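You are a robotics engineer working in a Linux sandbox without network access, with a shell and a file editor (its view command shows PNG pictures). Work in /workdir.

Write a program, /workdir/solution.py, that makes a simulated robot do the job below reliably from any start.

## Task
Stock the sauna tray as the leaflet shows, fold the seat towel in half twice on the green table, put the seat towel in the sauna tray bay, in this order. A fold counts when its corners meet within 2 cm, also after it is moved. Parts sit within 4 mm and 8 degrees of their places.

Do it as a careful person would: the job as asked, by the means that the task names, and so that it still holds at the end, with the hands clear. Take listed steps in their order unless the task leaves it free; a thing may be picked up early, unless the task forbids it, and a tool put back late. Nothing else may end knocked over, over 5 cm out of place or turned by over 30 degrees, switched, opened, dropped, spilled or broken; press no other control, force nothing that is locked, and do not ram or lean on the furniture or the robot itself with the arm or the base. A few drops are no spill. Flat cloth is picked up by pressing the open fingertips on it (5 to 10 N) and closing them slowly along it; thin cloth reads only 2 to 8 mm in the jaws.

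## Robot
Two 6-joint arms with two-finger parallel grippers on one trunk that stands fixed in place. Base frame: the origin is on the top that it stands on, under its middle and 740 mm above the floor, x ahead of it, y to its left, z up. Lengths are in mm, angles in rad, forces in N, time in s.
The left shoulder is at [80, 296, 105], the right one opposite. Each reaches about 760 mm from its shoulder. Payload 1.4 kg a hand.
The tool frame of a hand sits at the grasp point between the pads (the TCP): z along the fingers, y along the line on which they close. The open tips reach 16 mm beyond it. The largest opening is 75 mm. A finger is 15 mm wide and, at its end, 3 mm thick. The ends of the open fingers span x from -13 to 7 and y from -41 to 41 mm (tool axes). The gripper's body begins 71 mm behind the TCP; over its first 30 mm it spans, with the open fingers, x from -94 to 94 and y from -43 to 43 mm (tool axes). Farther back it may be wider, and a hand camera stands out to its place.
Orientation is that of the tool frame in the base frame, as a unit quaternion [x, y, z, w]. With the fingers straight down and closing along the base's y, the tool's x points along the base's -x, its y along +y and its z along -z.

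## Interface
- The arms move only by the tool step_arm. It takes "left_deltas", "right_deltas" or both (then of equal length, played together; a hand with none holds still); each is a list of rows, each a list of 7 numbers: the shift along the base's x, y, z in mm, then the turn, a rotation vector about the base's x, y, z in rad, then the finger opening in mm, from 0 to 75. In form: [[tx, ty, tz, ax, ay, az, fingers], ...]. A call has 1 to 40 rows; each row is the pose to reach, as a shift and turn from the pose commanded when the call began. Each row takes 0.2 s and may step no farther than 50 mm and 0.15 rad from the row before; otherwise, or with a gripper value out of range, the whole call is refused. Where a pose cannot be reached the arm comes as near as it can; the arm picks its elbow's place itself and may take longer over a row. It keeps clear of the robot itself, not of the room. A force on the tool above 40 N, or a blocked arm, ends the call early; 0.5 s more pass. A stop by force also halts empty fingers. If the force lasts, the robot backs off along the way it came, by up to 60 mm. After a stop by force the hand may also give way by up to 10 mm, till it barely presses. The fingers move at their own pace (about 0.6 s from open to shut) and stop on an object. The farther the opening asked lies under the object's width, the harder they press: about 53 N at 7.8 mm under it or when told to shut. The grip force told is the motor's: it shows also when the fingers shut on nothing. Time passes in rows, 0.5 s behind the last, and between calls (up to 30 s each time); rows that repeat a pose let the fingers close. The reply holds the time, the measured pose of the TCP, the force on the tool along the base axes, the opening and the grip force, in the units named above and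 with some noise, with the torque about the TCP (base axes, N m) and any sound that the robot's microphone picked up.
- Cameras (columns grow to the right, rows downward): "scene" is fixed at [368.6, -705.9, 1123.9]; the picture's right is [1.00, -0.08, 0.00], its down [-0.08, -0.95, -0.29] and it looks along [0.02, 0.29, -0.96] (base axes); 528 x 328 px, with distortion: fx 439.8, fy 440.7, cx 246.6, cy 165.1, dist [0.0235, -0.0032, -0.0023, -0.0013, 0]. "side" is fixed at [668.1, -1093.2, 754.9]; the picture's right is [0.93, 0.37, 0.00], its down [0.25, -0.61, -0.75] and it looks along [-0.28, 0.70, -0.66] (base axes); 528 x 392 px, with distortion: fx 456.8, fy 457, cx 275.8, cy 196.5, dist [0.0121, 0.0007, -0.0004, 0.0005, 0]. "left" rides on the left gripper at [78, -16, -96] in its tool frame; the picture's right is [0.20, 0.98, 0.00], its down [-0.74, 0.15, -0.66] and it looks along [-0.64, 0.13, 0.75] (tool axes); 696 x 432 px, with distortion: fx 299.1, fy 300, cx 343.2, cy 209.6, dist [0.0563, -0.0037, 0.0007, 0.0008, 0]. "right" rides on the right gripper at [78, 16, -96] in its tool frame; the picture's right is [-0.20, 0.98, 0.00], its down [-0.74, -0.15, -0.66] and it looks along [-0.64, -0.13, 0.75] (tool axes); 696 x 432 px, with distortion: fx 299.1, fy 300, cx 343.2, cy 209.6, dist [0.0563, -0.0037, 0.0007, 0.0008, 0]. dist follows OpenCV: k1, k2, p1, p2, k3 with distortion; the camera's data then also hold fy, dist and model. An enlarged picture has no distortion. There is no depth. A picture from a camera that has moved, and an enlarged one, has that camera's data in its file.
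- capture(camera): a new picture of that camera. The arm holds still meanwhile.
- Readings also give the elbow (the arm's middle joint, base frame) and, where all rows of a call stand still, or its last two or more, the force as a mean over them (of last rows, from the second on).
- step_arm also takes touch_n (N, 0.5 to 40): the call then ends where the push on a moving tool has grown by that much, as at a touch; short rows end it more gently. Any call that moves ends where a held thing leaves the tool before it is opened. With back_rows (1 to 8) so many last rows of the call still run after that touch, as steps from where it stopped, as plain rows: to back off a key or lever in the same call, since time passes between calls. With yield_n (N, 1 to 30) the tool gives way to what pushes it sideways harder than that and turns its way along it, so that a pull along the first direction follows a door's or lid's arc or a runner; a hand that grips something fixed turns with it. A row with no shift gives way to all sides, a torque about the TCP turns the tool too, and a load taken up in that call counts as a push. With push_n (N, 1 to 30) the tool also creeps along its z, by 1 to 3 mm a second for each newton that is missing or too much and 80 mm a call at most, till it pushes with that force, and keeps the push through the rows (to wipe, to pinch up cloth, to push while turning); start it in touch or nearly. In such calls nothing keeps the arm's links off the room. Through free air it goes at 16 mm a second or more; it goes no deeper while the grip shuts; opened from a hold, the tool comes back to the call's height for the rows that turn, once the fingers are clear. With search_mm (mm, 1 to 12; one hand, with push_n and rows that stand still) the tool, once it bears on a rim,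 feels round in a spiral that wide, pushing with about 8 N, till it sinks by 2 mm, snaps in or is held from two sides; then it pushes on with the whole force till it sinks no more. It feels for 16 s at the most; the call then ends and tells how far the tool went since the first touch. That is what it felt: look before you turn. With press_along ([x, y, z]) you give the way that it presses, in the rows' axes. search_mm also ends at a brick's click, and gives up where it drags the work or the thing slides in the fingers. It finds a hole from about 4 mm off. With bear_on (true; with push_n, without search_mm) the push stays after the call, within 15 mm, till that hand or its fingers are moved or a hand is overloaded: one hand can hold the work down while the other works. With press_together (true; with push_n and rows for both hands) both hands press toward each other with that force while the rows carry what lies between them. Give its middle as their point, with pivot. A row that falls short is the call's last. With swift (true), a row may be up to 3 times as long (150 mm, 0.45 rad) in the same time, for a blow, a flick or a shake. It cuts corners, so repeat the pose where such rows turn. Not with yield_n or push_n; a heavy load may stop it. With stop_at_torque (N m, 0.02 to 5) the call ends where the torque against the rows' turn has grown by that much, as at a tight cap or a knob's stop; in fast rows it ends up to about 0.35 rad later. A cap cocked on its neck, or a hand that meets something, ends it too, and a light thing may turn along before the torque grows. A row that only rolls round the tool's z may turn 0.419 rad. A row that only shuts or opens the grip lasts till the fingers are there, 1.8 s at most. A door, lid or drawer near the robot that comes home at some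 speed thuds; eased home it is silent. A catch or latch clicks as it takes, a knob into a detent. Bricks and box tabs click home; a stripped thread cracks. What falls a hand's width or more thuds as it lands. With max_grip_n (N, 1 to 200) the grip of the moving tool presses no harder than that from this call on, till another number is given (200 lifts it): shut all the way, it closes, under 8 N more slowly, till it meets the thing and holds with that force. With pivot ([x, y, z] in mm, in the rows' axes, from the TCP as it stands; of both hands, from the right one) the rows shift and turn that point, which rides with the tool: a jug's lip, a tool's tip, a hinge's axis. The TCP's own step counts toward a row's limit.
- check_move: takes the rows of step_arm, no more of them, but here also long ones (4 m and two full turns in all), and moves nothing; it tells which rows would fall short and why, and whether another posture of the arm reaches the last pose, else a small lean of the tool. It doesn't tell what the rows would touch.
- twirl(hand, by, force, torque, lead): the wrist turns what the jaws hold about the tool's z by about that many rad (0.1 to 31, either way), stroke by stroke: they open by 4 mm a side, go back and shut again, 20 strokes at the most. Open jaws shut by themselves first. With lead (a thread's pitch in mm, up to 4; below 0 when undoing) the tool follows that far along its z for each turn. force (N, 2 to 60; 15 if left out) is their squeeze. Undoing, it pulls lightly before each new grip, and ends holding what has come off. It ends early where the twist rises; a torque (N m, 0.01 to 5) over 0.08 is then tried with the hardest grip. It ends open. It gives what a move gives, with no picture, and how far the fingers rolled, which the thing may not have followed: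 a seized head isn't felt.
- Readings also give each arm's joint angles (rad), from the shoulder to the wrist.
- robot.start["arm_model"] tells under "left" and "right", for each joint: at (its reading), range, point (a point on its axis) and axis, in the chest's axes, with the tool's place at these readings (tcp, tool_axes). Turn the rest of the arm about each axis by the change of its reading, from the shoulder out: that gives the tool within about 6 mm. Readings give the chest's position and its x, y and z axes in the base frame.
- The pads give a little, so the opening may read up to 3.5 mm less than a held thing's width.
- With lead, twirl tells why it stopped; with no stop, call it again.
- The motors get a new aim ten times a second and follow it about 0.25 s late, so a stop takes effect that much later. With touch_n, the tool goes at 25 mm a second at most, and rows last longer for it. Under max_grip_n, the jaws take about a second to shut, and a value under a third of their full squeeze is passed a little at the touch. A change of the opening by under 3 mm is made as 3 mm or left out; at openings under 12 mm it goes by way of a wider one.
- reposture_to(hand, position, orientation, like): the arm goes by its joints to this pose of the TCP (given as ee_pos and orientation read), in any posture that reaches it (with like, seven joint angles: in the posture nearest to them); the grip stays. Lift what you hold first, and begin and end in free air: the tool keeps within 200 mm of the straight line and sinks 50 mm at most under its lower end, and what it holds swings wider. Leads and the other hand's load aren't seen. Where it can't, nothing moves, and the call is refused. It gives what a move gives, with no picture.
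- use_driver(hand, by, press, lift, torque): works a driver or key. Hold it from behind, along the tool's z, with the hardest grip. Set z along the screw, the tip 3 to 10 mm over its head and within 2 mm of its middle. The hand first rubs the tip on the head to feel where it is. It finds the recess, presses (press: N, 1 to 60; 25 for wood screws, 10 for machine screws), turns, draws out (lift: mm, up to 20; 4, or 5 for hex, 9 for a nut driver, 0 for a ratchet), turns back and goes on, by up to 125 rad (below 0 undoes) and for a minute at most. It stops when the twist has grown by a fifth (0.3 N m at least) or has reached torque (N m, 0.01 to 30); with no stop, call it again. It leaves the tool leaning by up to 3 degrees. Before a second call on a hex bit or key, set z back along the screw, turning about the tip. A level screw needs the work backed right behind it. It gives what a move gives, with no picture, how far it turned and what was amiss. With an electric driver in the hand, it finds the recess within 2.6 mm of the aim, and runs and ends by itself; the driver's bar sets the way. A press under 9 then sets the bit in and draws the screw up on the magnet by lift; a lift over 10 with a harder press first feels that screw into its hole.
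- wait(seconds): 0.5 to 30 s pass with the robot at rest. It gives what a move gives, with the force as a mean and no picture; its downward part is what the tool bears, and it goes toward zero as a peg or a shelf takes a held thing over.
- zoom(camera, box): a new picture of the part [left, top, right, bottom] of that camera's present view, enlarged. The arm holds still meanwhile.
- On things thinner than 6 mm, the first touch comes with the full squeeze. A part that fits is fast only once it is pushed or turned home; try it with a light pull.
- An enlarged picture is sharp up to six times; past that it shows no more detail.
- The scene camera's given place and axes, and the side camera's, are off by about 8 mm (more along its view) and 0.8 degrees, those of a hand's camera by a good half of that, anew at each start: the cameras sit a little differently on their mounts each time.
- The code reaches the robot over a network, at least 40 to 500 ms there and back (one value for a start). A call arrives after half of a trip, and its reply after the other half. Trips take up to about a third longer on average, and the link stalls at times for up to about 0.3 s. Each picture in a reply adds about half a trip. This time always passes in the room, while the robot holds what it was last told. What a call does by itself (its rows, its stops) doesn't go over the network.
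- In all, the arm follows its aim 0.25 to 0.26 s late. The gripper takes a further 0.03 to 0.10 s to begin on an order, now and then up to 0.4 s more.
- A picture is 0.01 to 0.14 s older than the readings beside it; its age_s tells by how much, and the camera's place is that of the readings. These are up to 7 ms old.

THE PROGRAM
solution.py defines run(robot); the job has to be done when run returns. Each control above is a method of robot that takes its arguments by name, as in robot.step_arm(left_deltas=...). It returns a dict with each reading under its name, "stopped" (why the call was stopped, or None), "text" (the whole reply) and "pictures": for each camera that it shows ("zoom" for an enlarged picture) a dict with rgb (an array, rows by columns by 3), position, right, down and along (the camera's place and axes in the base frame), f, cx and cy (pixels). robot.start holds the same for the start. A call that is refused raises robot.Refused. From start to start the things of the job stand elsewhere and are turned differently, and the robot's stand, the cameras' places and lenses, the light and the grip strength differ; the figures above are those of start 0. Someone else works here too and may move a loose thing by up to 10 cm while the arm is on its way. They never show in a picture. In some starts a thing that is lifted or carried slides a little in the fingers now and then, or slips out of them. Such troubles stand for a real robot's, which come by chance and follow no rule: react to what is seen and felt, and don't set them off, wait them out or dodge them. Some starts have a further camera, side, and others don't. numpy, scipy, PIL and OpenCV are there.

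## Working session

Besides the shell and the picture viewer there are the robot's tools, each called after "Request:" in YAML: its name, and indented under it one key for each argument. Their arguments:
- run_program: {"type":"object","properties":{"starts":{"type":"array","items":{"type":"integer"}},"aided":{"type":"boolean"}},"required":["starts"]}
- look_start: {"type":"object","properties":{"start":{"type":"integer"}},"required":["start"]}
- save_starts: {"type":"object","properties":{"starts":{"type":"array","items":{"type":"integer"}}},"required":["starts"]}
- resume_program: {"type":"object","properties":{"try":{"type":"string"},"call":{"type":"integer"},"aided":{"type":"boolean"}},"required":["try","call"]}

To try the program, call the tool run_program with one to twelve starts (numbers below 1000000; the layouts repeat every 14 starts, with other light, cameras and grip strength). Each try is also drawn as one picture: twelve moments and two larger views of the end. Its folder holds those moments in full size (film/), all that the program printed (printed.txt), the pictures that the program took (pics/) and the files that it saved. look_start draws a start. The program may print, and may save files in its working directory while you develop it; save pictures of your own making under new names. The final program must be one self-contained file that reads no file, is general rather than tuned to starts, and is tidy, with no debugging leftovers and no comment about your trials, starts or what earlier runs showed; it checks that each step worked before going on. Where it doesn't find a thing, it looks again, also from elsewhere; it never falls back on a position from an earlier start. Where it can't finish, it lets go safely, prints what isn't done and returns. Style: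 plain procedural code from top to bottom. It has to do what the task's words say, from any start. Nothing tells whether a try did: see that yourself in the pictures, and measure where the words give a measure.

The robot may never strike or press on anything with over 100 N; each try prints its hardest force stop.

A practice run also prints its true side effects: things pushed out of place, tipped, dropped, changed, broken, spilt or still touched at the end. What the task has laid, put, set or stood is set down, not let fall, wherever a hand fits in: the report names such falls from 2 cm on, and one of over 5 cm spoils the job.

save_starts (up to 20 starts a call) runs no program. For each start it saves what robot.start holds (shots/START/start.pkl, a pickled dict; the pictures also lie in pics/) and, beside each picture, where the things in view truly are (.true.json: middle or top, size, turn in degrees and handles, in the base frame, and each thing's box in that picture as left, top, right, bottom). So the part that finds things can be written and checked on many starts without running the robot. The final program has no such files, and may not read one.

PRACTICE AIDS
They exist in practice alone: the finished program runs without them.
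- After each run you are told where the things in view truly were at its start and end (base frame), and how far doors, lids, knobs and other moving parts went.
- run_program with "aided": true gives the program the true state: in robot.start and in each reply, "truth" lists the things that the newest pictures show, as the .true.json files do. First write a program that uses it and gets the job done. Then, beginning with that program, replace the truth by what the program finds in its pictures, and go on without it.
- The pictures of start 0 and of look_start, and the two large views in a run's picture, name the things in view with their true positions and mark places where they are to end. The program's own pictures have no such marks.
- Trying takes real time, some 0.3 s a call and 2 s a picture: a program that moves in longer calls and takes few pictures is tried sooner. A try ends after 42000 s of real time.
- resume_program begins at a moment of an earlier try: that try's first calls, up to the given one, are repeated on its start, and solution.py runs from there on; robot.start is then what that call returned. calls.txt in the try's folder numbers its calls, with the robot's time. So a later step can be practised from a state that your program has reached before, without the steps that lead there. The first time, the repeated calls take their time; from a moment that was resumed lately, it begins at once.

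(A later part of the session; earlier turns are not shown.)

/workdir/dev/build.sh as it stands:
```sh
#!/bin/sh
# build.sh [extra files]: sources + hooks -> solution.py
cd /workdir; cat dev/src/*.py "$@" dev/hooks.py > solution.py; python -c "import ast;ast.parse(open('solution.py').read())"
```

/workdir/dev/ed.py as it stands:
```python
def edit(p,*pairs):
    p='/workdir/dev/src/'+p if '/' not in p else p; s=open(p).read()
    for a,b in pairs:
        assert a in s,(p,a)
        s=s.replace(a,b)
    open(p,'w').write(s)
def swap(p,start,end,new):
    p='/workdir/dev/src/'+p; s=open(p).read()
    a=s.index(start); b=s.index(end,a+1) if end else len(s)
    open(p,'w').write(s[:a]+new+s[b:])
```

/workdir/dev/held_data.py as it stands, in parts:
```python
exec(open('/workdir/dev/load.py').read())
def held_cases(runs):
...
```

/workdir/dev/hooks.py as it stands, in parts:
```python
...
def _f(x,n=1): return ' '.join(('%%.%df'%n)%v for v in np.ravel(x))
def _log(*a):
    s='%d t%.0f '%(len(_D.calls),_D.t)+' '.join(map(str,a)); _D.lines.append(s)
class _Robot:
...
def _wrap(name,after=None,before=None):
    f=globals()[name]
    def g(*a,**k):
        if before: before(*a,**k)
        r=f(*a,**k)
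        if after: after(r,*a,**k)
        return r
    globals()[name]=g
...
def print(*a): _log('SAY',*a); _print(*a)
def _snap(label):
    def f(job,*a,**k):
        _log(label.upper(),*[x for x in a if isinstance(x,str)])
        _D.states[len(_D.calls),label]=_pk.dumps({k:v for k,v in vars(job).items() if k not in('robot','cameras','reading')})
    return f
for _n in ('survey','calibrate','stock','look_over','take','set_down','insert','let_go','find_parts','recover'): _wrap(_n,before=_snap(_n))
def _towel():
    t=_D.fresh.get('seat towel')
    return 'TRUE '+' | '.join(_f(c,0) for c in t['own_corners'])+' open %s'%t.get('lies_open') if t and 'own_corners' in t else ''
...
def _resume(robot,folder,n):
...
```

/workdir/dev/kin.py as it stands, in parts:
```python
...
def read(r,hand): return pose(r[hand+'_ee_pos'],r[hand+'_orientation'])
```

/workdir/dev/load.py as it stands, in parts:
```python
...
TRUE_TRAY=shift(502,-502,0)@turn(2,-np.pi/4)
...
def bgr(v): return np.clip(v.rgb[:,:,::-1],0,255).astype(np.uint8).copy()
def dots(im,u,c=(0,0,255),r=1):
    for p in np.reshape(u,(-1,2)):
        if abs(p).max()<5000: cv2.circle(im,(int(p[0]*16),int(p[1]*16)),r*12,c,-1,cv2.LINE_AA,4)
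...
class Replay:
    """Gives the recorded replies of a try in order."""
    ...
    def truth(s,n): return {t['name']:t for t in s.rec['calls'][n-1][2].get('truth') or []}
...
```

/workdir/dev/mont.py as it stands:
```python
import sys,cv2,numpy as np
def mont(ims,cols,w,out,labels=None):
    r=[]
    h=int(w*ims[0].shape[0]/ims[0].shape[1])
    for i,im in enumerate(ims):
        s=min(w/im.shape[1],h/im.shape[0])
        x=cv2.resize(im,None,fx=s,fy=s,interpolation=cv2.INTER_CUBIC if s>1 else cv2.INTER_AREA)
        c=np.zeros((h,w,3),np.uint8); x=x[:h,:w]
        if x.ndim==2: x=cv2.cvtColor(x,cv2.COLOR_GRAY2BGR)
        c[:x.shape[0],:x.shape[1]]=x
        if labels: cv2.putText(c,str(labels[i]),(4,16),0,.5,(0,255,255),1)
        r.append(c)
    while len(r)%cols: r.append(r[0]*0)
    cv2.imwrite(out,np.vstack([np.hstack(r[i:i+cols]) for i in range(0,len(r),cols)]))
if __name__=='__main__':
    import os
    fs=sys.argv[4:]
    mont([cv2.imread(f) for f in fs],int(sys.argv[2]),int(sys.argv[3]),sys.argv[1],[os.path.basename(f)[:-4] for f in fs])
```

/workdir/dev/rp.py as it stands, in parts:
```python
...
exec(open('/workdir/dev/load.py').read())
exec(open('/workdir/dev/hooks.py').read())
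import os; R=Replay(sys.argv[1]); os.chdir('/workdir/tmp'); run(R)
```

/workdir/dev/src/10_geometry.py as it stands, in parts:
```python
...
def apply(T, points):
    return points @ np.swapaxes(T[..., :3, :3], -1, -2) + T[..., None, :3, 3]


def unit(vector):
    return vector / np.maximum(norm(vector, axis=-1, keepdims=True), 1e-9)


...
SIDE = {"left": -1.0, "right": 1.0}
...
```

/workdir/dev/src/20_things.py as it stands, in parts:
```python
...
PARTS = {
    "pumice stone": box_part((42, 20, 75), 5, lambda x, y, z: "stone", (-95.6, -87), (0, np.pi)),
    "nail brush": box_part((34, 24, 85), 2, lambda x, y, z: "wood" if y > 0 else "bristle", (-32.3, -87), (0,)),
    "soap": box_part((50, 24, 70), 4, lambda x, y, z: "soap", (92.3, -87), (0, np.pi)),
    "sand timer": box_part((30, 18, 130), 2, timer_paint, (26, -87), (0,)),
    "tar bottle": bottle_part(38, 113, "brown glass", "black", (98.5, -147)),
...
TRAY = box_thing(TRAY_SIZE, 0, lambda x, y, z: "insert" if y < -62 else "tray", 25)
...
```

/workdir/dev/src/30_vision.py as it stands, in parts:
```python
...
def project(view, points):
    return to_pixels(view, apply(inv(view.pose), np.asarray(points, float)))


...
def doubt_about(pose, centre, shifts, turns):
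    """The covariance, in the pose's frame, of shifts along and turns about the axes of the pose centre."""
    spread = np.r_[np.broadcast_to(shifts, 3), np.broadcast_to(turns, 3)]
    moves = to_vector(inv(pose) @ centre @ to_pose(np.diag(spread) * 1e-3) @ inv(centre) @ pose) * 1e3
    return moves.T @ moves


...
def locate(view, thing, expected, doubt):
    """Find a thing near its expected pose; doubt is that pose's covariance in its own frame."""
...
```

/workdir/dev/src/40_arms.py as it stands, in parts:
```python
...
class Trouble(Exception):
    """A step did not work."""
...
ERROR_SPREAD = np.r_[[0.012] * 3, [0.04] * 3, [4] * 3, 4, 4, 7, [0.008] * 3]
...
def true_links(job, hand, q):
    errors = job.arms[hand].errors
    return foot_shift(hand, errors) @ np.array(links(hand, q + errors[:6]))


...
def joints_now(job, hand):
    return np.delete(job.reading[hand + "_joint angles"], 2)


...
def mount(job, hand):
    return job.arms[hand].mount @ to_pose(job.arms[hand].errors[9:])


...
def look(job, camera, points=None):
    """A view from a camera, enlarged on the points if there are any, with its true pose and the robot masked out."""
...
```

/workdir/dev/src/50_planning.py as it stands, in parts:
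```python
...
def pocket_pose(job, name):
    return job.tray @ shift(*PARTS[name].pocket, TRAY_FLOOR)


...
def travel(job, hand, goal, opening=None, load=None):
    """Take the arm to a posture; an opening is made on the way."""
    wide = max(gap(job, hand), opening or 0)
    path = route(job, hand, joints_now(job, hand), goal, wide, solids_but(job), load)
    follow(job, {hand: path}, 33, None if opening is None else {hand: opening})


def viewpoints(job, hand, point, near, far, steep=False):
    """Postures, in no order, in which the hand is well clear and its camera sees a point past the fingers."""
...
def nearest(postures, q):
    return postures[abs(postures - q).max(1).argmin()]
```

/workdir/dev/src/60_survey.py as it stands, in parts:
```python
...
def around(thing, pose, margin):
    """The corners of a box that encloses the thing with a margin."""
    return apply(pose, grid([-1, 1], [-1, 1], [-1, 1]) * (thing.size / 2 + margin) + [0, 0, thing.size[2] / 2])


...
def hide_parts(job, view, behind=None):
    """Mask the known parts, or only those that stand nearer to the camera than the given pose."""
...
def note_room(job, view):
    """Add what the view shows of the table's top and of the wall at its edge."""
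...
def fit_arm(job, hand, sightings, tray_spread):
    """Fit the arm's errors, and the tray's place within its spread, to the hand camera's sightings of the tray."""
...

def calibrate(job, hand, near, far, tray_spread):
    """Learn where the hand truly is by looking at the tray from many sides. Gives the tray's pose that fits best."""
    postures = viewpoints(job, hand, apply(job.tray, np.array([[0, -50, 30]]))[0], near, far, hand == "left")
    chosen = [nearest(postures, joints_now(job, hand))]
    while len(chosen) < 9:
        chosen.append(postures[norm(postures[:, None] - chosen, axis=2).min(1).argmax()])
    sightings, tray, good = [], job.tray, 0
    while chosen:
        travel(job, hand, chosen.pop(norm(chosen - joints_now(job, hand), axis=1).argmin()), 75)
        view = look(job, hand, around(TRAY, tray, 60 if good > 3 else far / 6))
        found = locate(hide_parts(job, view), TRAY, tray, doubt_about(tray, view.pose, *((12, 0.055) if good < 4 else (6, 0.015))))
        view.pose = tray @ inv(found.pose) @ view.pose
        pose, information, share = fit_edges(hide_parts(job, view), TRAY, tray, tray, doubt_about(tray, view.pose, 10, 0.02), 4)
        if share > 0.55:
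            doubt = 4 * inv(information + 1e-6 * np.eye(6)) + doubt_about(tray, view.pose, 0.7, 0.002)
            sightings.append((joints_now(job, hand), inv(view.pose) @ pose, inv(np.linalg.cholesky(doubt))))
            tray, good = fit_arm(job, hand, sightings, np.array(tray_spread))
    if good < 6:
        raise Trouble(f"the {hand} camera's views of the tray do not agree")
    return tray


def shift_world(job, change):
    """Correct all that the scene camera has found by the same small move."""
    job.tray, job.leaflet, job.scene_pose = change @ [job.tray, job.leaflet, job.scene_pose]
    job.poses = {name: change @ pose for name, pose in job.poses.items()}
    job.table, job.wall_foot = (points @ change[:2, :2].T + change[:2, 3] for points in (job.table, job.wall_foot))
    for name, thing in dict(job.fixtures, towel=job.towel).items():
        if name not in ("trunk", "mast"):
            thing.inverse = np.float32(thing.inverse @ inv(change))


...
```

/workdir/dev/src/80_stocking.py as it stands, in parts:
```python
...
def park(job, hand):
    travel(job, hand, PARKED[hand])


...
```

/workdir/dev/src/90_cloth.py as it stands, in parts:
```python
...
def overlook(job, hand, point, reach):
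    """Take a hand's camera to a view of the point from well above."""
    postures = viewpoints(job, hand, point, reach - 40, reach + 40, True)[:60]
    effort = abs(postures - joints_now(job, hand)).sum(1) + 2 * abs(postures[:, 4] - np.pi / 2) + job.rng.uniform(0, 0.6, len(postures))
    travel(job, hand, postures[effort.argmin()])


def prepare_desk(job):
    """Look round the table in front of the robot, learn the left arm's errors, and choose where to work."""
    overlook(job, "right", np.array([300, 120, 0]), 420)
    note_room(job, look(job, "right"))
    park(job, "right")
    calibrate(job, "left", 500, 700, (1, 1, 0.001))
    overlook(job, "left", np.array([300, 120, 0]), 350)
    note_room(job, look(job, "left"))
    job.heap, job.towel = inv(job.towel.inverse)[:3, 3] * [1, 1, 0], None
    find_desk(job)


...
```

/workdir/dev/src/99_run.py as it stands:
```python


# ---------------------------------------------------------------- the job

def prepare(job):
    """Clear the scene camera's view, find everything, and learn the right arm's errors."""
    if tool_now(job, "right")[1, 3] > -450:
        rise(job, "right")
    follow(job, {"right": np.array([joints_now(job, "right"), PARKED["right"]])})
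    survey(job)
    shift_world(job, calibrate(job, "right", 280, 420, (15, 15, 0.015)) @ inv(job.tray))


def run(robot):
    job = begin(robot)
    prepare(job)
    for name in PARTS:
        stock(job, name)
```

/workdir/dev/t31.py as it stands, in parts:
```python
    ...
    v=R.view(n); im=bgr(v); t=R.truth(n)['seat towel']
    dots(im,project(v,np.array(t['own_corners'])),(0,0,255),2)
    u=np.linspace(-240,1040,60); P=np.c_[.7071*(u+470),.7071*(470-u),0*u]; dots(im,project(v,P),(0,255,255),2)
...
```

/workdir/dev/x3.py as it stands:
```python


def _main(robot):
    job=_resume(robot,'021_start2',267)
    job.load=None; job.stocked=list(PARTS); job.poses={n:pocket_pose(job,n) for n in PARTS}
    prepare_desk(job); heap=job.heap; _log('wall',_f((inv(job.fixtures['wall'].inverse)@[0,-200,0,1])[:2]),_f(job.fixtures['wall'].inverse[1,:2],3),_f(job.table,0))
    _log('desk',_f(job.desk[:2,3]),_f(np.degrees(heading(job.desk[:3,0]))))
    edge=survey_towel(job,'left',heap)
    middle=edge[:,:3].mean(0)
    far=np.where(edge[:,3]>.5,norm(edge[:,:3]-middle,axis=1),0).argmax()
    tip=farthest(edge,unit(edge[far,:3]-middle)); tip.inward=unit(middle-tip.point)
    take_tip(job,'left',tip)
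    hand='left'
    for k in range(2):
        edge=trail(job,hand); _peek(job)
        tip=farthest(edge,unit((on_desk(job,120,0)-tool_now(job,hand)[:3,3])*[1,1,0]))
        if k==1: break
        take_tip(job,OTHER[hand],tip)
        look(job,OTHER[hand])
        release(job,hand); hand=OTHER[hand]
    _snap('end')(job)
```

View /workdir/tmp/m.png

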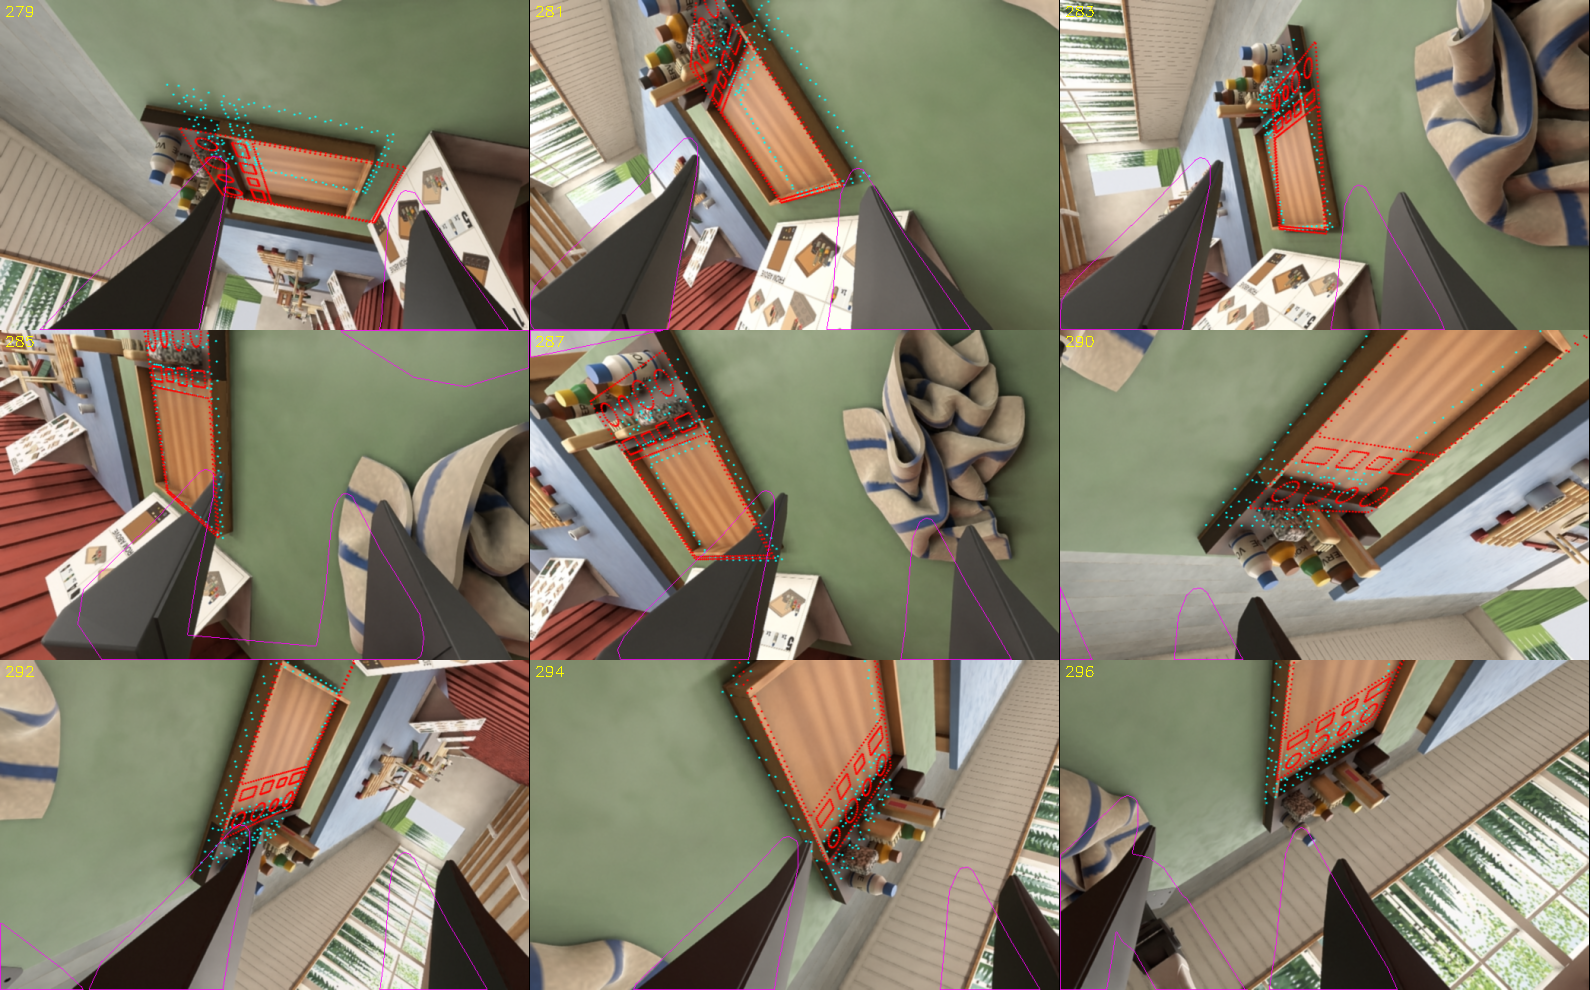

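```bash
cd /workdir && python -c "import cv2;print(cv2.__version__, hasattr(cv2,'SIFT_create'))"; python - <<'EOF'
exec(open('/workdir/dev/ed.py').read())
swap('60_survey.py','def calibrate(job','def shift_world','''def tour(job, hand, postures, count):
    """Stop in turn at so many of the postures, as unlike each other as can be."""
    chosen = [nearest(postures, joints_now(job, hand))]
    while len(chosen) < count:
        chosen.append(postures[norm(postures[:, None] - chosen, axis=2).min(1).argmax()])
    while chosen:
        travel(job, hand, chosen.pop(norm(chosen - joints_now(job, hand), axis=1).argmin()), 75)
        yield joints_now(job, hand)


def calibrate(job):
    """Learn where the right hand truly is by looking at the tray from many sides. Gives the tray's pose that fits best."""
    sightings, tray, good = [], job.tray, 0
    for q in tour(job, "right", viewpoints(job, "right", apply(job.tray, np.array([[0, -50, 30]]))[0], 280, 420), 9):
        view = hide_parts(job, look(job, "right", around(TRAY, tray, 60)))
        found = locate(view, TRAY, tray, doubt_about(tray, view.pose, *((12, 0.055) if good < 4 else (6, 0.015))))
        if found.share > 0.55:
            doubt = 4 * inv(found.information + 1e-6 * np.eye(6)) + doubt_about(tray, view.pose, 0.7, 0.002)
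            sightings.append((q, inv(view.pose) @ found.pose, inv(np.linalg.cholesky(doubt))))
            tray, good = fit_arm(job, "right", sightings, np.array([15, 15, 0.015]))
    if good < 6:
        raise Trouble("the right camera's views of the tray do not agree")
    return tray


''')
edit('99_run.py',('calibrate(job, "right", 280, 420, (15, 15, 0.015))','calibrate(job)'))
EOF
cat > dev/x4.py <<'EOF'


def _main(robot):
    job=_resume(robot,_FROM,_CALL)
    job.load=None; job.stocked=list(PARTS); job.poses={n:pocket_pose(job,n) for n in PARTS}
    overlook(job, "right", np.array([300, 120, 0]), 420)
    note_room(job, look(job, "right"))
    _snap('tour')(job)
    for hand,n in (('right',6),('left',9)):
        for q in tour(job,hand,viewpoints(job,hand,np.array([300,-150,0]),280,480,True),n): look(job,hand)
        park(job,hand)
_FROM,_CALL='021_start2',267
EOF
sh dev/build.sh dev/x4.py
```

```text
4.12.0 True
```

Request:
resume_program:
  try: "021_start2"
  call: 267
  aided: true

```text
start 2: the program ran to its end; ended at 540 s after 42 calls; force stops 0; side effects: none; picture: runs/024_start2/film.png
truly, at the start (base frame, mm): tar shampoo bottle middle [453.0, -198.0, 57.0], turned -25.0 degrees; lotion bottle middle [154.0, -330.0, 52.0], turned 131.0 degrees; birch scent bottle middle [250.0, -316.0, 49.0], turned -47.0 degrees; sauna honey bottle middle [179.0, -428.0, 40.0], turned -138.0 degrees; tar soap bar middle [300.0, -375.0, 35.0], turned 103.0 degrees; sauna sand timer middle [482.0, -267.0, 9.0], turned -44.0 degrees; nail brush middle [354.0, -253.0, 43.0], turned -136.0 degrees; pumice stone middle [242.0, -461.0, 38.0], turned 78.0 degrees; seat towel middle [217.0, -139.0, 21.0], its own corners [[182.0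, -137.0, 3.0], [99.0, -172.0, 3.0], [236.0, -263.0, 3.0], [270.0, 8.0, 3.0]], 29% lying open; green table top [375.0, -191.0, 0.0], turned -45.0 degrees; sauna tray bay top [541.0, -463.0, 5.0], turned -45.0 degrees; sauna tray middle [502.0, -502.0, 15.0], turned -45.0 degrees
truly, at the end (base frame, mm): tar shampoo bottle middle [466.0, -675.0, 63.0], turned -69.0 degrees; lotion bottle middle [330.0, -537.0, 58.0], turned 11.0 degrees; birch scent bottle middle [420.0, -629.0, 55.0], turned 147.0 degrees; sauna honey bottle middle [378.0, -584.0, 46.0], turned 117.0 degrees; tar soap bar middle [504.0, -628.0, 41.0], turned 135.0 degrees; sauna sand timer middle [458.0, -583.0, 71.0], turned -45.0 degrees; nail brush middle [418.0, -540.0, 49.0], turned -45.0 degrees; pumice stone middle [372.0, -497.0, 44.0], turned 134.0 degrees; seat towel middle [217.0, -139.0, 21.0], its own corners [[182.0, -137.0, 3.0], [99.0, -172.0, 3.0], [236.0, -263.0, 3.0], [270.0, 8.0, 3.0]], 29% lying open; green table top [375.0, -191.0, 0.0], turned -45.0 degrees; sauna tray bay top [541.0, -463.0, 5.0], turned -45.0 degrees
309 t540 END cpu 1 8
```

```bash
cd /workdir && cat > dev/looks.py <<'EOF'
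# looks.py run cols width first last [camera]: montage of overlays with true towel corners
exec(open('/workdir/dev/load.py').read())
R=Replay(sys.argv[1]);a,b=int(sys.argv[4]),int(sys.argv[5])
ns=[n for n,e in R.looks.items() if a<=n<=b and (len(sys.argv)<7 or e[2] in sys.argv[6])]
ims=[]
for n in ns:
    v=R.view(n); im=bgr(v); t=R.truth(n).get('seat towel')
    for e in R.rec['events']:
        if e[1]==n and e[0]=='outline':
            dots(im,project(v,e[2][e[2][:,3]>.5,:3][::2]),(0,255,255)); dots(im,project(v,e[2][e[2][:,3]<=.5,:3][::2]),(255,0,255))
        if e[1]==n and e[0]=='corner':
            c=e[2]; P=project(v,np.vstack([c.point,c.point+c.edges*c.runs[:,None]])).astype(int)
            for k in (1,2): cv2.line(im,tuple(P[0].tolist()),tuple(P[k].tolist()),(0,255,0) if c.square else (255,255,255),1)
    if t and 'own_corners' in t:
        for i,p in enumerate(project(v,np.array(t['own_corners']))):
            if abs(p).max()<3000: dots(im,p,(0,0,255),3); cv2.putText(im,str(i),(int(p[0])+4,int(p[1])-4),0,.6,(0,0,255),2)
    ims.append(im)
mont(ims,int(sys.argv[2]),int(sys.argv[3]),'/workdir/tmp/m.png',['%d %s'%(n,R.looks[n][2]) for n in ns])
EOF
python dev/looks.py 024_start2 4 400 0 999
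```

```text
(no output)
```

View /workdir/tmp/m.png

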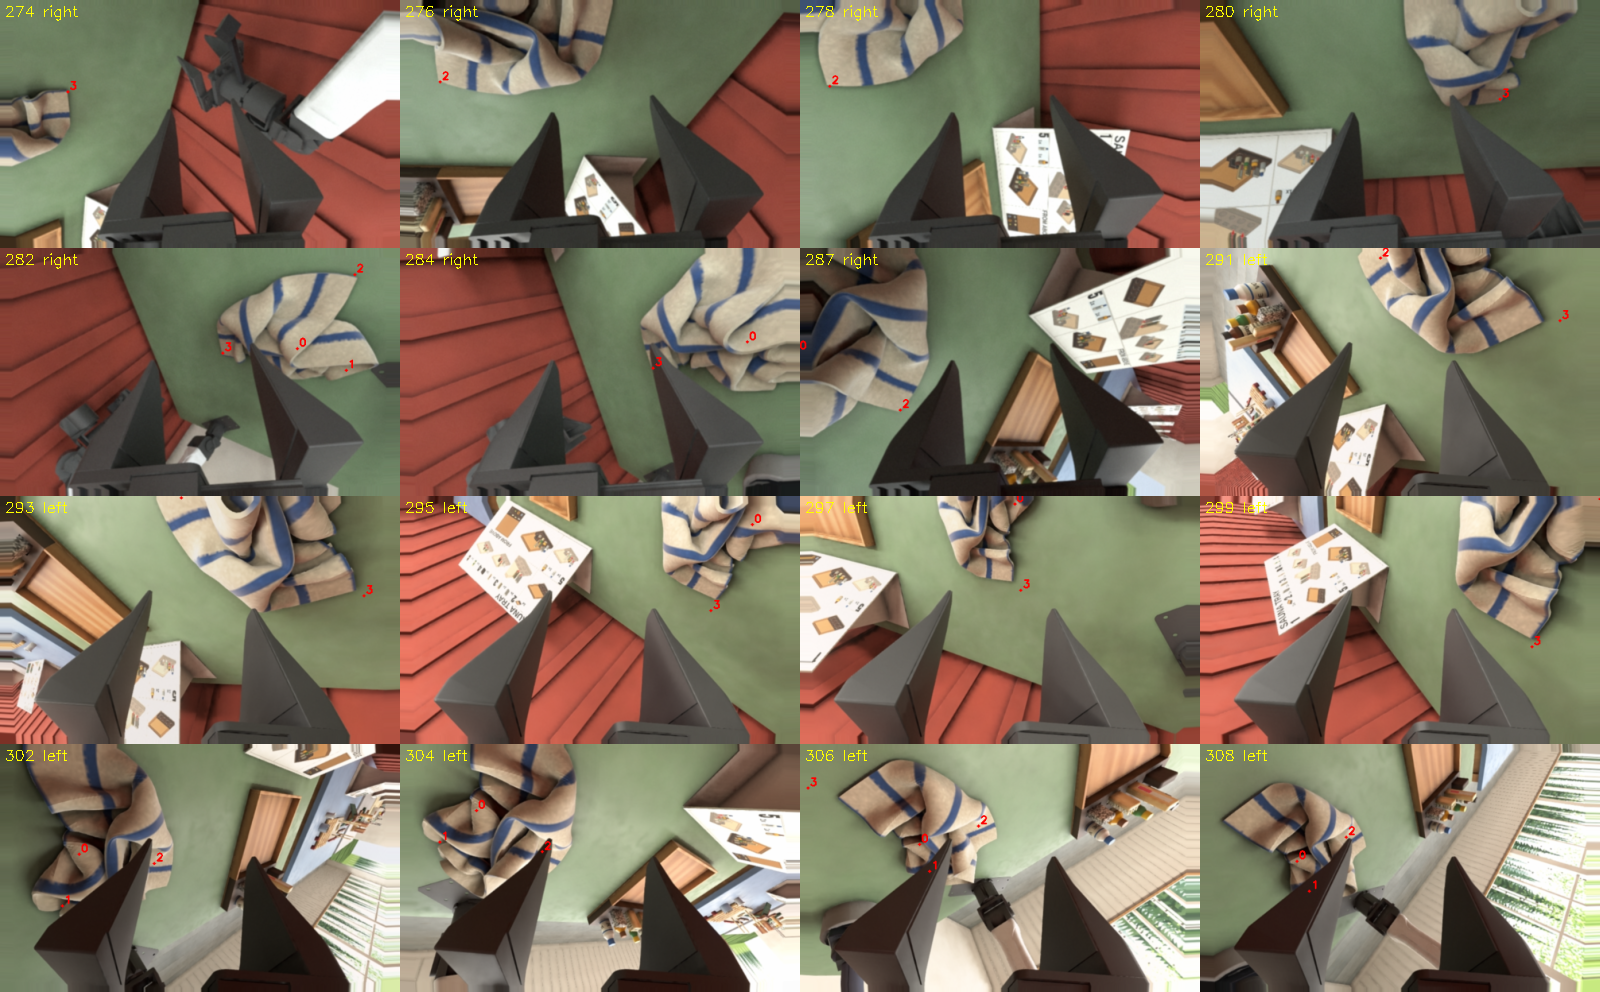

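```bash
cd /workdir && cat > dev/t32.py <<'EOF'
exec(open('dev/load.py').read())
import itertools
R=Replay(sys.argv[1]); key=[k for k in R.rec['states'] if k[1]=='tour'][-1]
job=SimpleNamespace(**pickle.loads(R.rec['states'][key]))
def reading(n): return [c[2] for c in R.rec['calls'][:n] if 'left_ee_pos' in c[2]][-1]
shots=[]
for n,e in R.looks.items():
    if e[2] in SIDE:
        job.reading=reading(n); shots.append((e[2],joints_now(job,e[2]),R.view(n)))
def features(view):
    grey=cv2.resize(np.uint8(np.clip(view.rgb.mean(2),0,255)),None,fx=1,fy=1)
    keys,looks=cv2.SIFT_create(contrastThreshold=0.015).detectAndCompute(grey,1-cv2.dilate(view.hidden,np.ones((25,25))))
    px=np.array([k.pt for k in keys])
    return unit(np.c_[(px-view.lens[:2,2])/view.lens.diagonal()[:2],np.ones(len(px))]),np.sqrt(looks/looks.sum(1,keepdims=True))
t=time.time();F=[features(v) for h,q,v in shots]; print([len(f[0]) for f in F],time.time()-t)
def off(A,B,a,b):
    ra,rb=np.einsum('nij,nj->ni',A[:,:3,:3],a),np.einsum('nij,nj->ni',B[:,:3,:3],b); base=unit((B-A)[:,:3,3])
    na,nb=np.cross(base,ra),np.cross(base,rb)
    return (na*rb).sum(1)/np.sqrt((na**2).sum(1)+(nb**2).sum(1)+1e-3)
rows=[]
for i,j in itertools.combinations(range(len(shots)),2):
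    d=2-2*F[i][1]@F[j][1].T; o=np.sort(d,1); k=d.argmin(1)
    good=(o[:,0]<0.6*o[:,1])&(d.argmin(0)[k]==np.arange(len(k)))
    rows+=[(i,j,*F[i][0][a],*F[j][0][k[a]]) for a in np.flatnonzero(good)]
rows=np.array(rows); I,J=rows[:,:2].T.astype(int); print(len(rows),time.time()-t)
right0=job.arms['right'].errors.copy()
def misfit(x,scale):
    job.arms['left'].errors=x[:15]*ERROR_SPREAD; job.arms['right'].errors=right0+x[15:]*ERROR_SPREAD*float(sys.argv[2])
    P=np.array([true_links(job,h,q)[3]@mount(job,h) for h,q,v in shots])
    e=off(P[I],P[J],rows[:,2:5],rows[:,5:8])/scale
    misfit.e=e
    return np.r_[np.sign(e)*np.sqrt(np.log1p(e*e))*0.7,x]
x=np.zeros(30)
for scale in (0.05,0.015,0.005,0.003):
    x=least_squares(misfit,x,args=(scale,),max_nfev=15).x; misfit(x,scale); inl=abs(misfit.e*scale)<0.006
    print(scale,inl.sum(),np.degrees(job.arms['left'].errors[:6]),job.arms['left'].errors[6:12],np.degrees(job.arms['left'].errors[12:]),time.time()-t)
print('right change',x[15:]*float(sys.argv[2]))
M=np.zeros((len(shots),)*2,int); np.add.at(M,(I[inl],J[inl]),1); print(M)
ims=[]
for h,q,v in shots:
    v.pose=true_links(job,h,q)[3]@mount(job,h); im=bgr(v); tt=R.truth(v.call).get('seat towel') or tt
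    dots(im,project(v,np.array(tt['own_corners'])),(0,0,255),3); dots(im,project(v,apply(TRUE_TRAY,TRAY.edges[:280,:3])),(0,255,255),1)
    u=np.linspace(-240,1040,60); dots(im,project(v,np.c_[.7071*(u+470),.7071*(470-u),0*u]),(0,255,255),2)
    ims.append(im)
mont(ims[-9:],3,530,'tmp/m.png')
EOF
python dev/t32.py 024_start2 0.15
```

```text
[97, 323, 280, 234, 197, 186, 459, 548, 429, 559, 301, 560, 734, 590, 861, 1328] 0.8187649250030518
2783 0.9104280471801758
0.05 1816 [ 0.52  0.79  0.36  3.86  1.5  -0.04] [-0.92 -1.89 -3.85 -3.6  -4.43  3.06] [ 0.13 -0.07  0.06] 2.5695858001708984
0.015 1934 [0.67 1.07 0.26 3.79 1.55 0.34] [-0.19 -2.   -3.54 -4.4  -4.66  5.37] [ 0.1  -0.04  0.09] 3.9050025939941406
0.005 1977 [0.54 1.2  0.21 3.78 1.49 0.45] [-1.2  -1.52 -3.62 -4.52 -4.67  6.21] [ 0.09 -0.04  0.09] 5.00000524520874
0.003 1981 [0.48 1.24 0.19 3.78 1.48 0.46] [-1.58 -1.33 -3.8  -4.52 -4.66  6.25] [ 0.09 -0.04  0.09] 6.359785079956055
right change [-0.    0.25  0.09  0.1  -0.03 -0.37  0.01  0.01  0.02 -0.37 -0.17  0.24  0.33 -0.25 -0.19]
[[  0  13   5   0   0   0   6  11   3   6  28  17   5   5   2   3]
 [  0   0  16   3   2   0  50 102  27  12  40  47  13  25   3   9]
 [  0   0   0  41   8  16  26   7  24  58  24  31   4   0   2   1]
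 [  0   0   0   0   6  15   4   0   5  29  16   7   0   1   0   0]
 [  0   0   0   0   0   6   3   0   0   3   0   1   0   0   0   0]
 [  0   0   0   0   0   0   1   0   2  18   1   1   0   0   0   0]
 [  0   0   0   0   0   0   0  53  28  22  33  46  11  12   5   3]
 [  0   0   0   0   0   0   0   0  27  10  43  73  39  33  10  19]
 [  0   0   0   0   0   0   0   0   0  73  25  32   1   7   1   1]
 [  0   0   0   0   0   0   0   0   0   0  43  77   1   3   0   0]
 [  0   0   0   0   0   0   0   0   0   0   0  76   7   9   1   3]
 [  0   0   0   0   0   0   0   0   0   0   0   0  13   8   0   3]
 [  0   0   0   0   0   0   0   0   0   0   0   0   0 125  14  30]
 [  0   0   0   0   0   0   0   0   0   0   0   0   0   0  32  52]
 [  0   0   0   0   0   0   0   0   0   0   0   0   0   0   0  63]
 [  0   0   0   0   0   0   0   0   0   0   0   0   0   0   0   0]]
```

View /workdir/tmp/m.png

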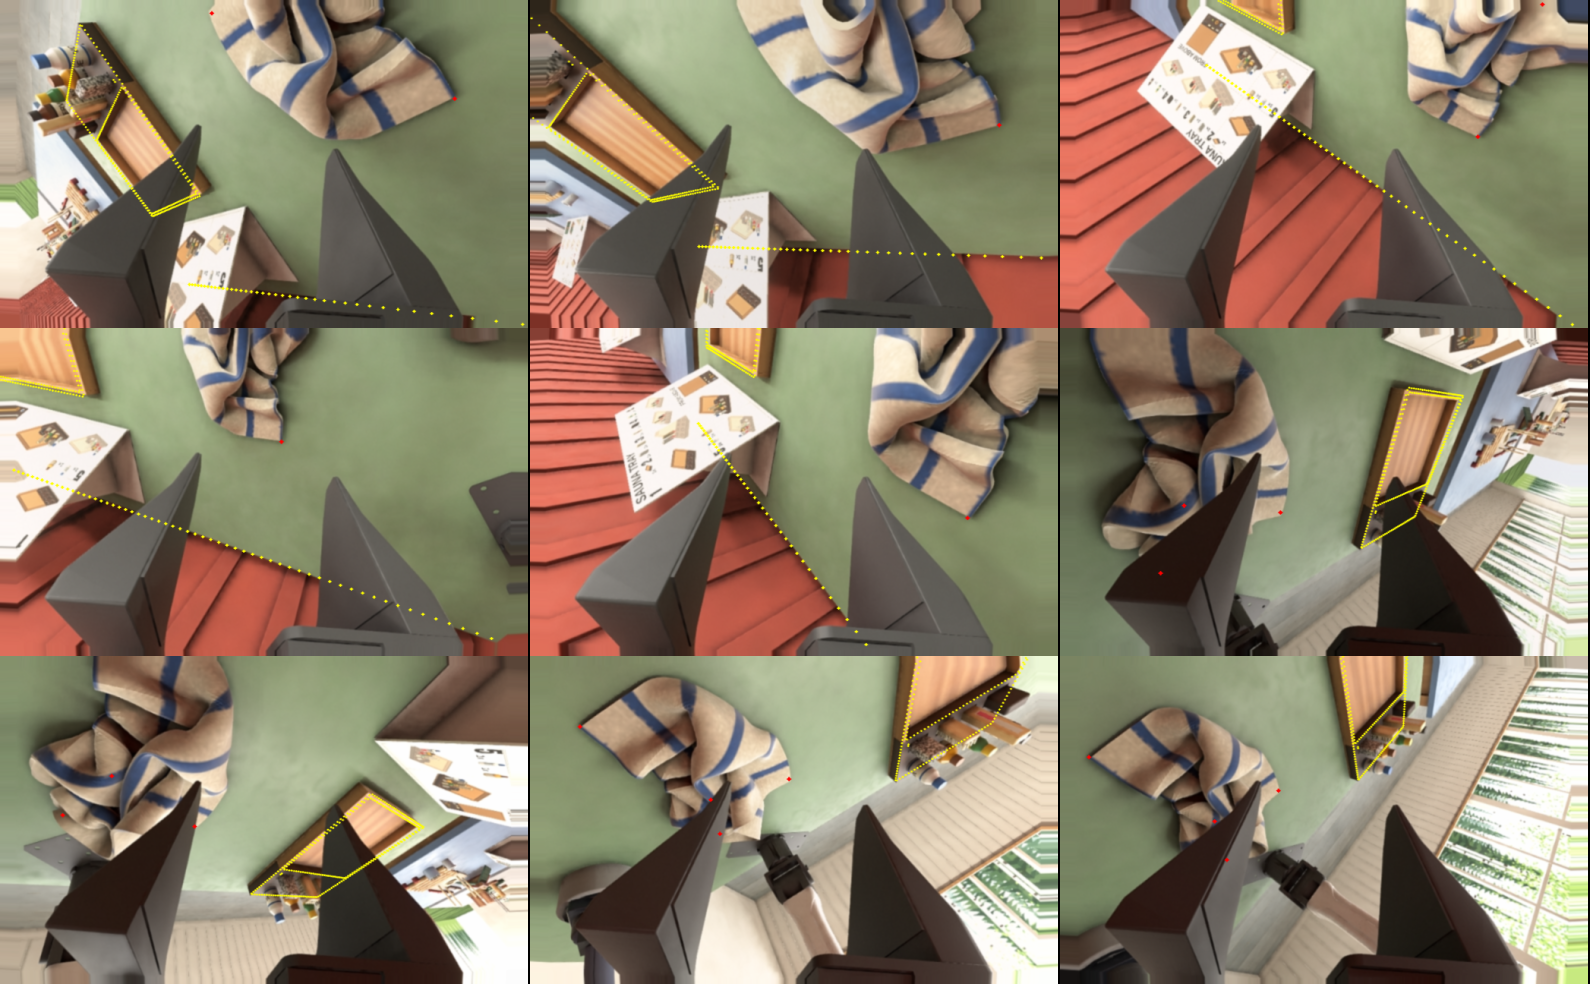

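```bash
cd /workdir; python - <<'EOF'
exec(open('/workdir/dev/ed.py').read())
edit('60_survey.py',('def shift_world','''def landmarks(view):
    """The rays, in the camera's frame, of the picture's distinctive points, and what each looks like."""
    free = 1 - cv2.dilate(view.hidden, np.ones((25, 25)))
    keys, looks = cv2.SIFT_create(contrastThreshold=0.015).detectAndCompute(np.uint8(view.rgb.mean(2)), free)
    if len(keys) < 2:
        return np.zeros((2, 3)), np.zeros((2, 128))
    flat = (np.array([key.pt for key in keys]) - view.lens[:2, 2]) / view.lens.diagonal()[:2]
    return unit(np.c_[flat, np.ones(len(flat))]), np.sqrt(looks / looks.sum(1, keepdims=True))


def match_arms(job, shots):
    """Fit the left arm's errors so that rays to the same landmark meet. A shot is a hand, its joints and landmarks."""
    pairs = []
    for i, j in zip(*np.triu_indices(len(shots), 1)):
        (rays, looks), (other_rays, other_looks) = shots[i][2], shots[j][2]
        unlike = 2 - 2 * looks @ other_looks.T
        best, (first, second) = unlike.argmin(1), np.sort(unlike, 1)[:, :2].T
        sure = (first < 0.6 * second) & (unlike.argmin(0)[best] == np.arange(len(best)))
        pairs.append(np.c_[np.tile([i, j], (len(best), 1)), rays, other_rays[best]][sure])
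    pairs, right = np.vstack(pairs), job.arms["right"].errors
    which, rays = pairs[:, :2].astype(int), pairs[:, 2:].reshape(-1, 2, 3, 1)

    def misses(x):
        job.arms["left"].errors, job.arms["right"].errors = x[:15] * ERROR_SPREAD, right + 0.15 * x[15:] * ERROR_SPREAD
        cameras = np.array([true_links(job, hand, q)[3] @ mount(job, hand) for hand, q, _ in shots])[which]
        turned = (cameras[..., :3, :3] @ rays)[..., 0]
        normals = np.cross(unit(np.diff(cameras[..., :3, 3], axis=1)), turned)
        return (normals[:, 0] * turned[:, 1]).sum(1) / np.sqrt((normals ** 2).sum((1, 2)) + 1e-3)

    def misfit(x, scale):
        off = misses(x) / scale
        return np.r_[np.sign(off) * np.sqrt(np.log1p(off ** 2) / 2), x]

    x = np.zeros(30)
    for scale in (0.05, 0.015, 0.004):
        x = least_squares(misfit, x, args=(scale,), max_nfev=15).x
    across = np.array([hand for hand, *_ in shots])[which]
    agreeing = (abs(misses(x)) < 0.006)[across[:, 0] != across[:, 1]]
    return agreeing.sum() > max(80, 0.4 * len(agreeing))


def calibrate_left(job, point):
    """Learn where the left hand truly is from what both cameras see round a point."""
    shots = []
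    for reach in (380, 450):
        for hand, count in (("right", 4), ("left", 7)):
            for q in tour(job, hand, viewpoints(job, hand, point, reach - 100, reach + 100, True), count):
                shots.append((hand, q, landmarks(look(job, hand))))
            park(job, hand)
        if match_arms(job, shots):
            return
    raise Trouble("the two hand cameras do not agree")


def shift_world'''))
edit('90_cloth.py',('''    park(job, "right")
    calibrate(job, "left", 500, 700, (1, 1, 0.001))
''','''    calibrate_left(job, np.array([330, -150, 0]))
    job.wall_foot = job.wall_foot[::4]
'''))
edit('/workdir/dev/hooks.py',("def _towel():","_wrap('match_arms',lambda r,job,s:_log('match',r,_f(np.degrees(job.arms['left'].errors[:6])),'|',_f(job.arms['left'].errors[6:12])))\ndef _towel():"))
EOF
sh dev/build.sh dev/x3.py
```

```text
(no output)
```

Request:
resume_program:
  try: "021_start2"
  call: 267
  aided: true

```text
start 2: the program ran to its end; ended at 538 s after 39 calls; force stops 0; side effects: none; picture: runs/025_start2/film.png
truly, at the start (base frame, mm): tar shampoo bottle middle [453.0, -198.0, 57.0], turned -25.0 degrees; lotion bottle middle [154.0, -330.0, 52.0], turned 131.0 degrees; birch scent bottle middle [250.0, -316.0, 49.0], turned -47.0 degrees; sauna honey bottle middle [179.0, -428.0, 40.0], turned -138.0 degrees; tar soap bar middle [300.0, -375.0, 35.0], turned 103.0 degrees; sauna sand timer middle [482.0, -267.0, 9.0], turned -44.0 degrees; nail brush middle [354.0, -253.0, 43.0], turned -136.0 degrees; pumice stone middle [242.0, -461.0, 38.0], turned 78.0 degrees; seat towel middle [217.0, -139.0, 21.0], its own corners [[182.0, -137.0, 3.0], [99.0, -172.0, 3.0], [236.0, -263.0, 3.0], [270.0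, 8.0, 3.0]], 29% lying open; green table top [375.0, -191.0, 0.0], turned -45.0 degrees; sauna tray bay top [541.0, -463.0, 5.0], turned -45.0 degrees; sauna tray middle [502.0, -502.0, 15.0], turned -45.0 degrees
truly, at the end (base frame, mm): tar shampoo bottle middle [466.0, -675.0, 63.0], turned -69.0 degrees; lotion bottle middle [330.0, -537.0, 58.0], turned 11.0 degrees; birch scent bottle middle [420.0, -629.0, 55.0], turned 147.0 degrees; sauna honey bottle middle [378.0, -584.0, 46.0], turned 117.0 degrees; tar soap bar middle [504.0, -628.0, 41.0], turned 135.0 degrees; sauna sand timer middle [458.0, -583.0, 71.0], turned -45.0 degrees; nail brush middle [418.0, -540.0, 49.0], turned -45.0 degrees; pumice stone middle [372.0, -497.0, 44.0], turned 134.0 degrees; seat towel middle [217.0, -139.0, 21.0], its own corners [[182.0, -137.0, 3.0], [99.0, -172.0, 3.0], [236.0, -263.0, 3.0], [270.0, 8.0, 3.0]], 29% lying open; green table top [375.0, -191.0, 0.0], turned -45.0 degrees; sauna tray bay top [541.0, -463.0, 5.0], turned -45.0 degrees
<run_path>.Trouble: the left hand has no room to pinch the towel
306 t538 END cpu 4 8
```

```bash
cd /workdir; sed -n '/match/,$p' runs/025_start2/log.txt | cut -c1-170
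```

```text
302 t529 match True 1.5 1.0 0.3 4.2 1.4 1.1 | 4.4 -5.8 -0.5 -3.6 -3.6 5.1
303 t535   step l 15 d 100.5 -130.2 1.1 at 264 76 287 F -0 0 -1 gap 75.1 0.0  
304 t535 FIND_DESK
304 t535 wall 419.0 249.4 0.721 0.693 1073 -401 316 369 301 385 206 467 204 469 202 469 200 469 198 469 34 52 31 -35 89 -398 98 -410 133 -445 533 -848 535 -850 576 -888 5
304 t535 desk 180.0 -80.0 0.0
305 t538   step l 6 d -57.1 -157.9 -52.9 at 208 -80 236 F -1 0 -1 gap 75.1 0.0  
306 t538  outline left 462 TRUE 182 -137 3 | 99 -172 3 | 236 -263 3 | 270 8 3 open 0.29
306 t538  corner 251 -263 BLUNT 84 runs [ 12 112] true#2 err 14.8 -0.5 -1.0
306 t538 TAKE_TIP left
306 t538 CRASH <run_path>.Trouble: the left hand has no room to pinch the towel < 1792, in pinch_pose < 1834, in take_tip < 1879, in _main < 1996, in run < Traceback (mos
306 t538 END cpu 4 8
```

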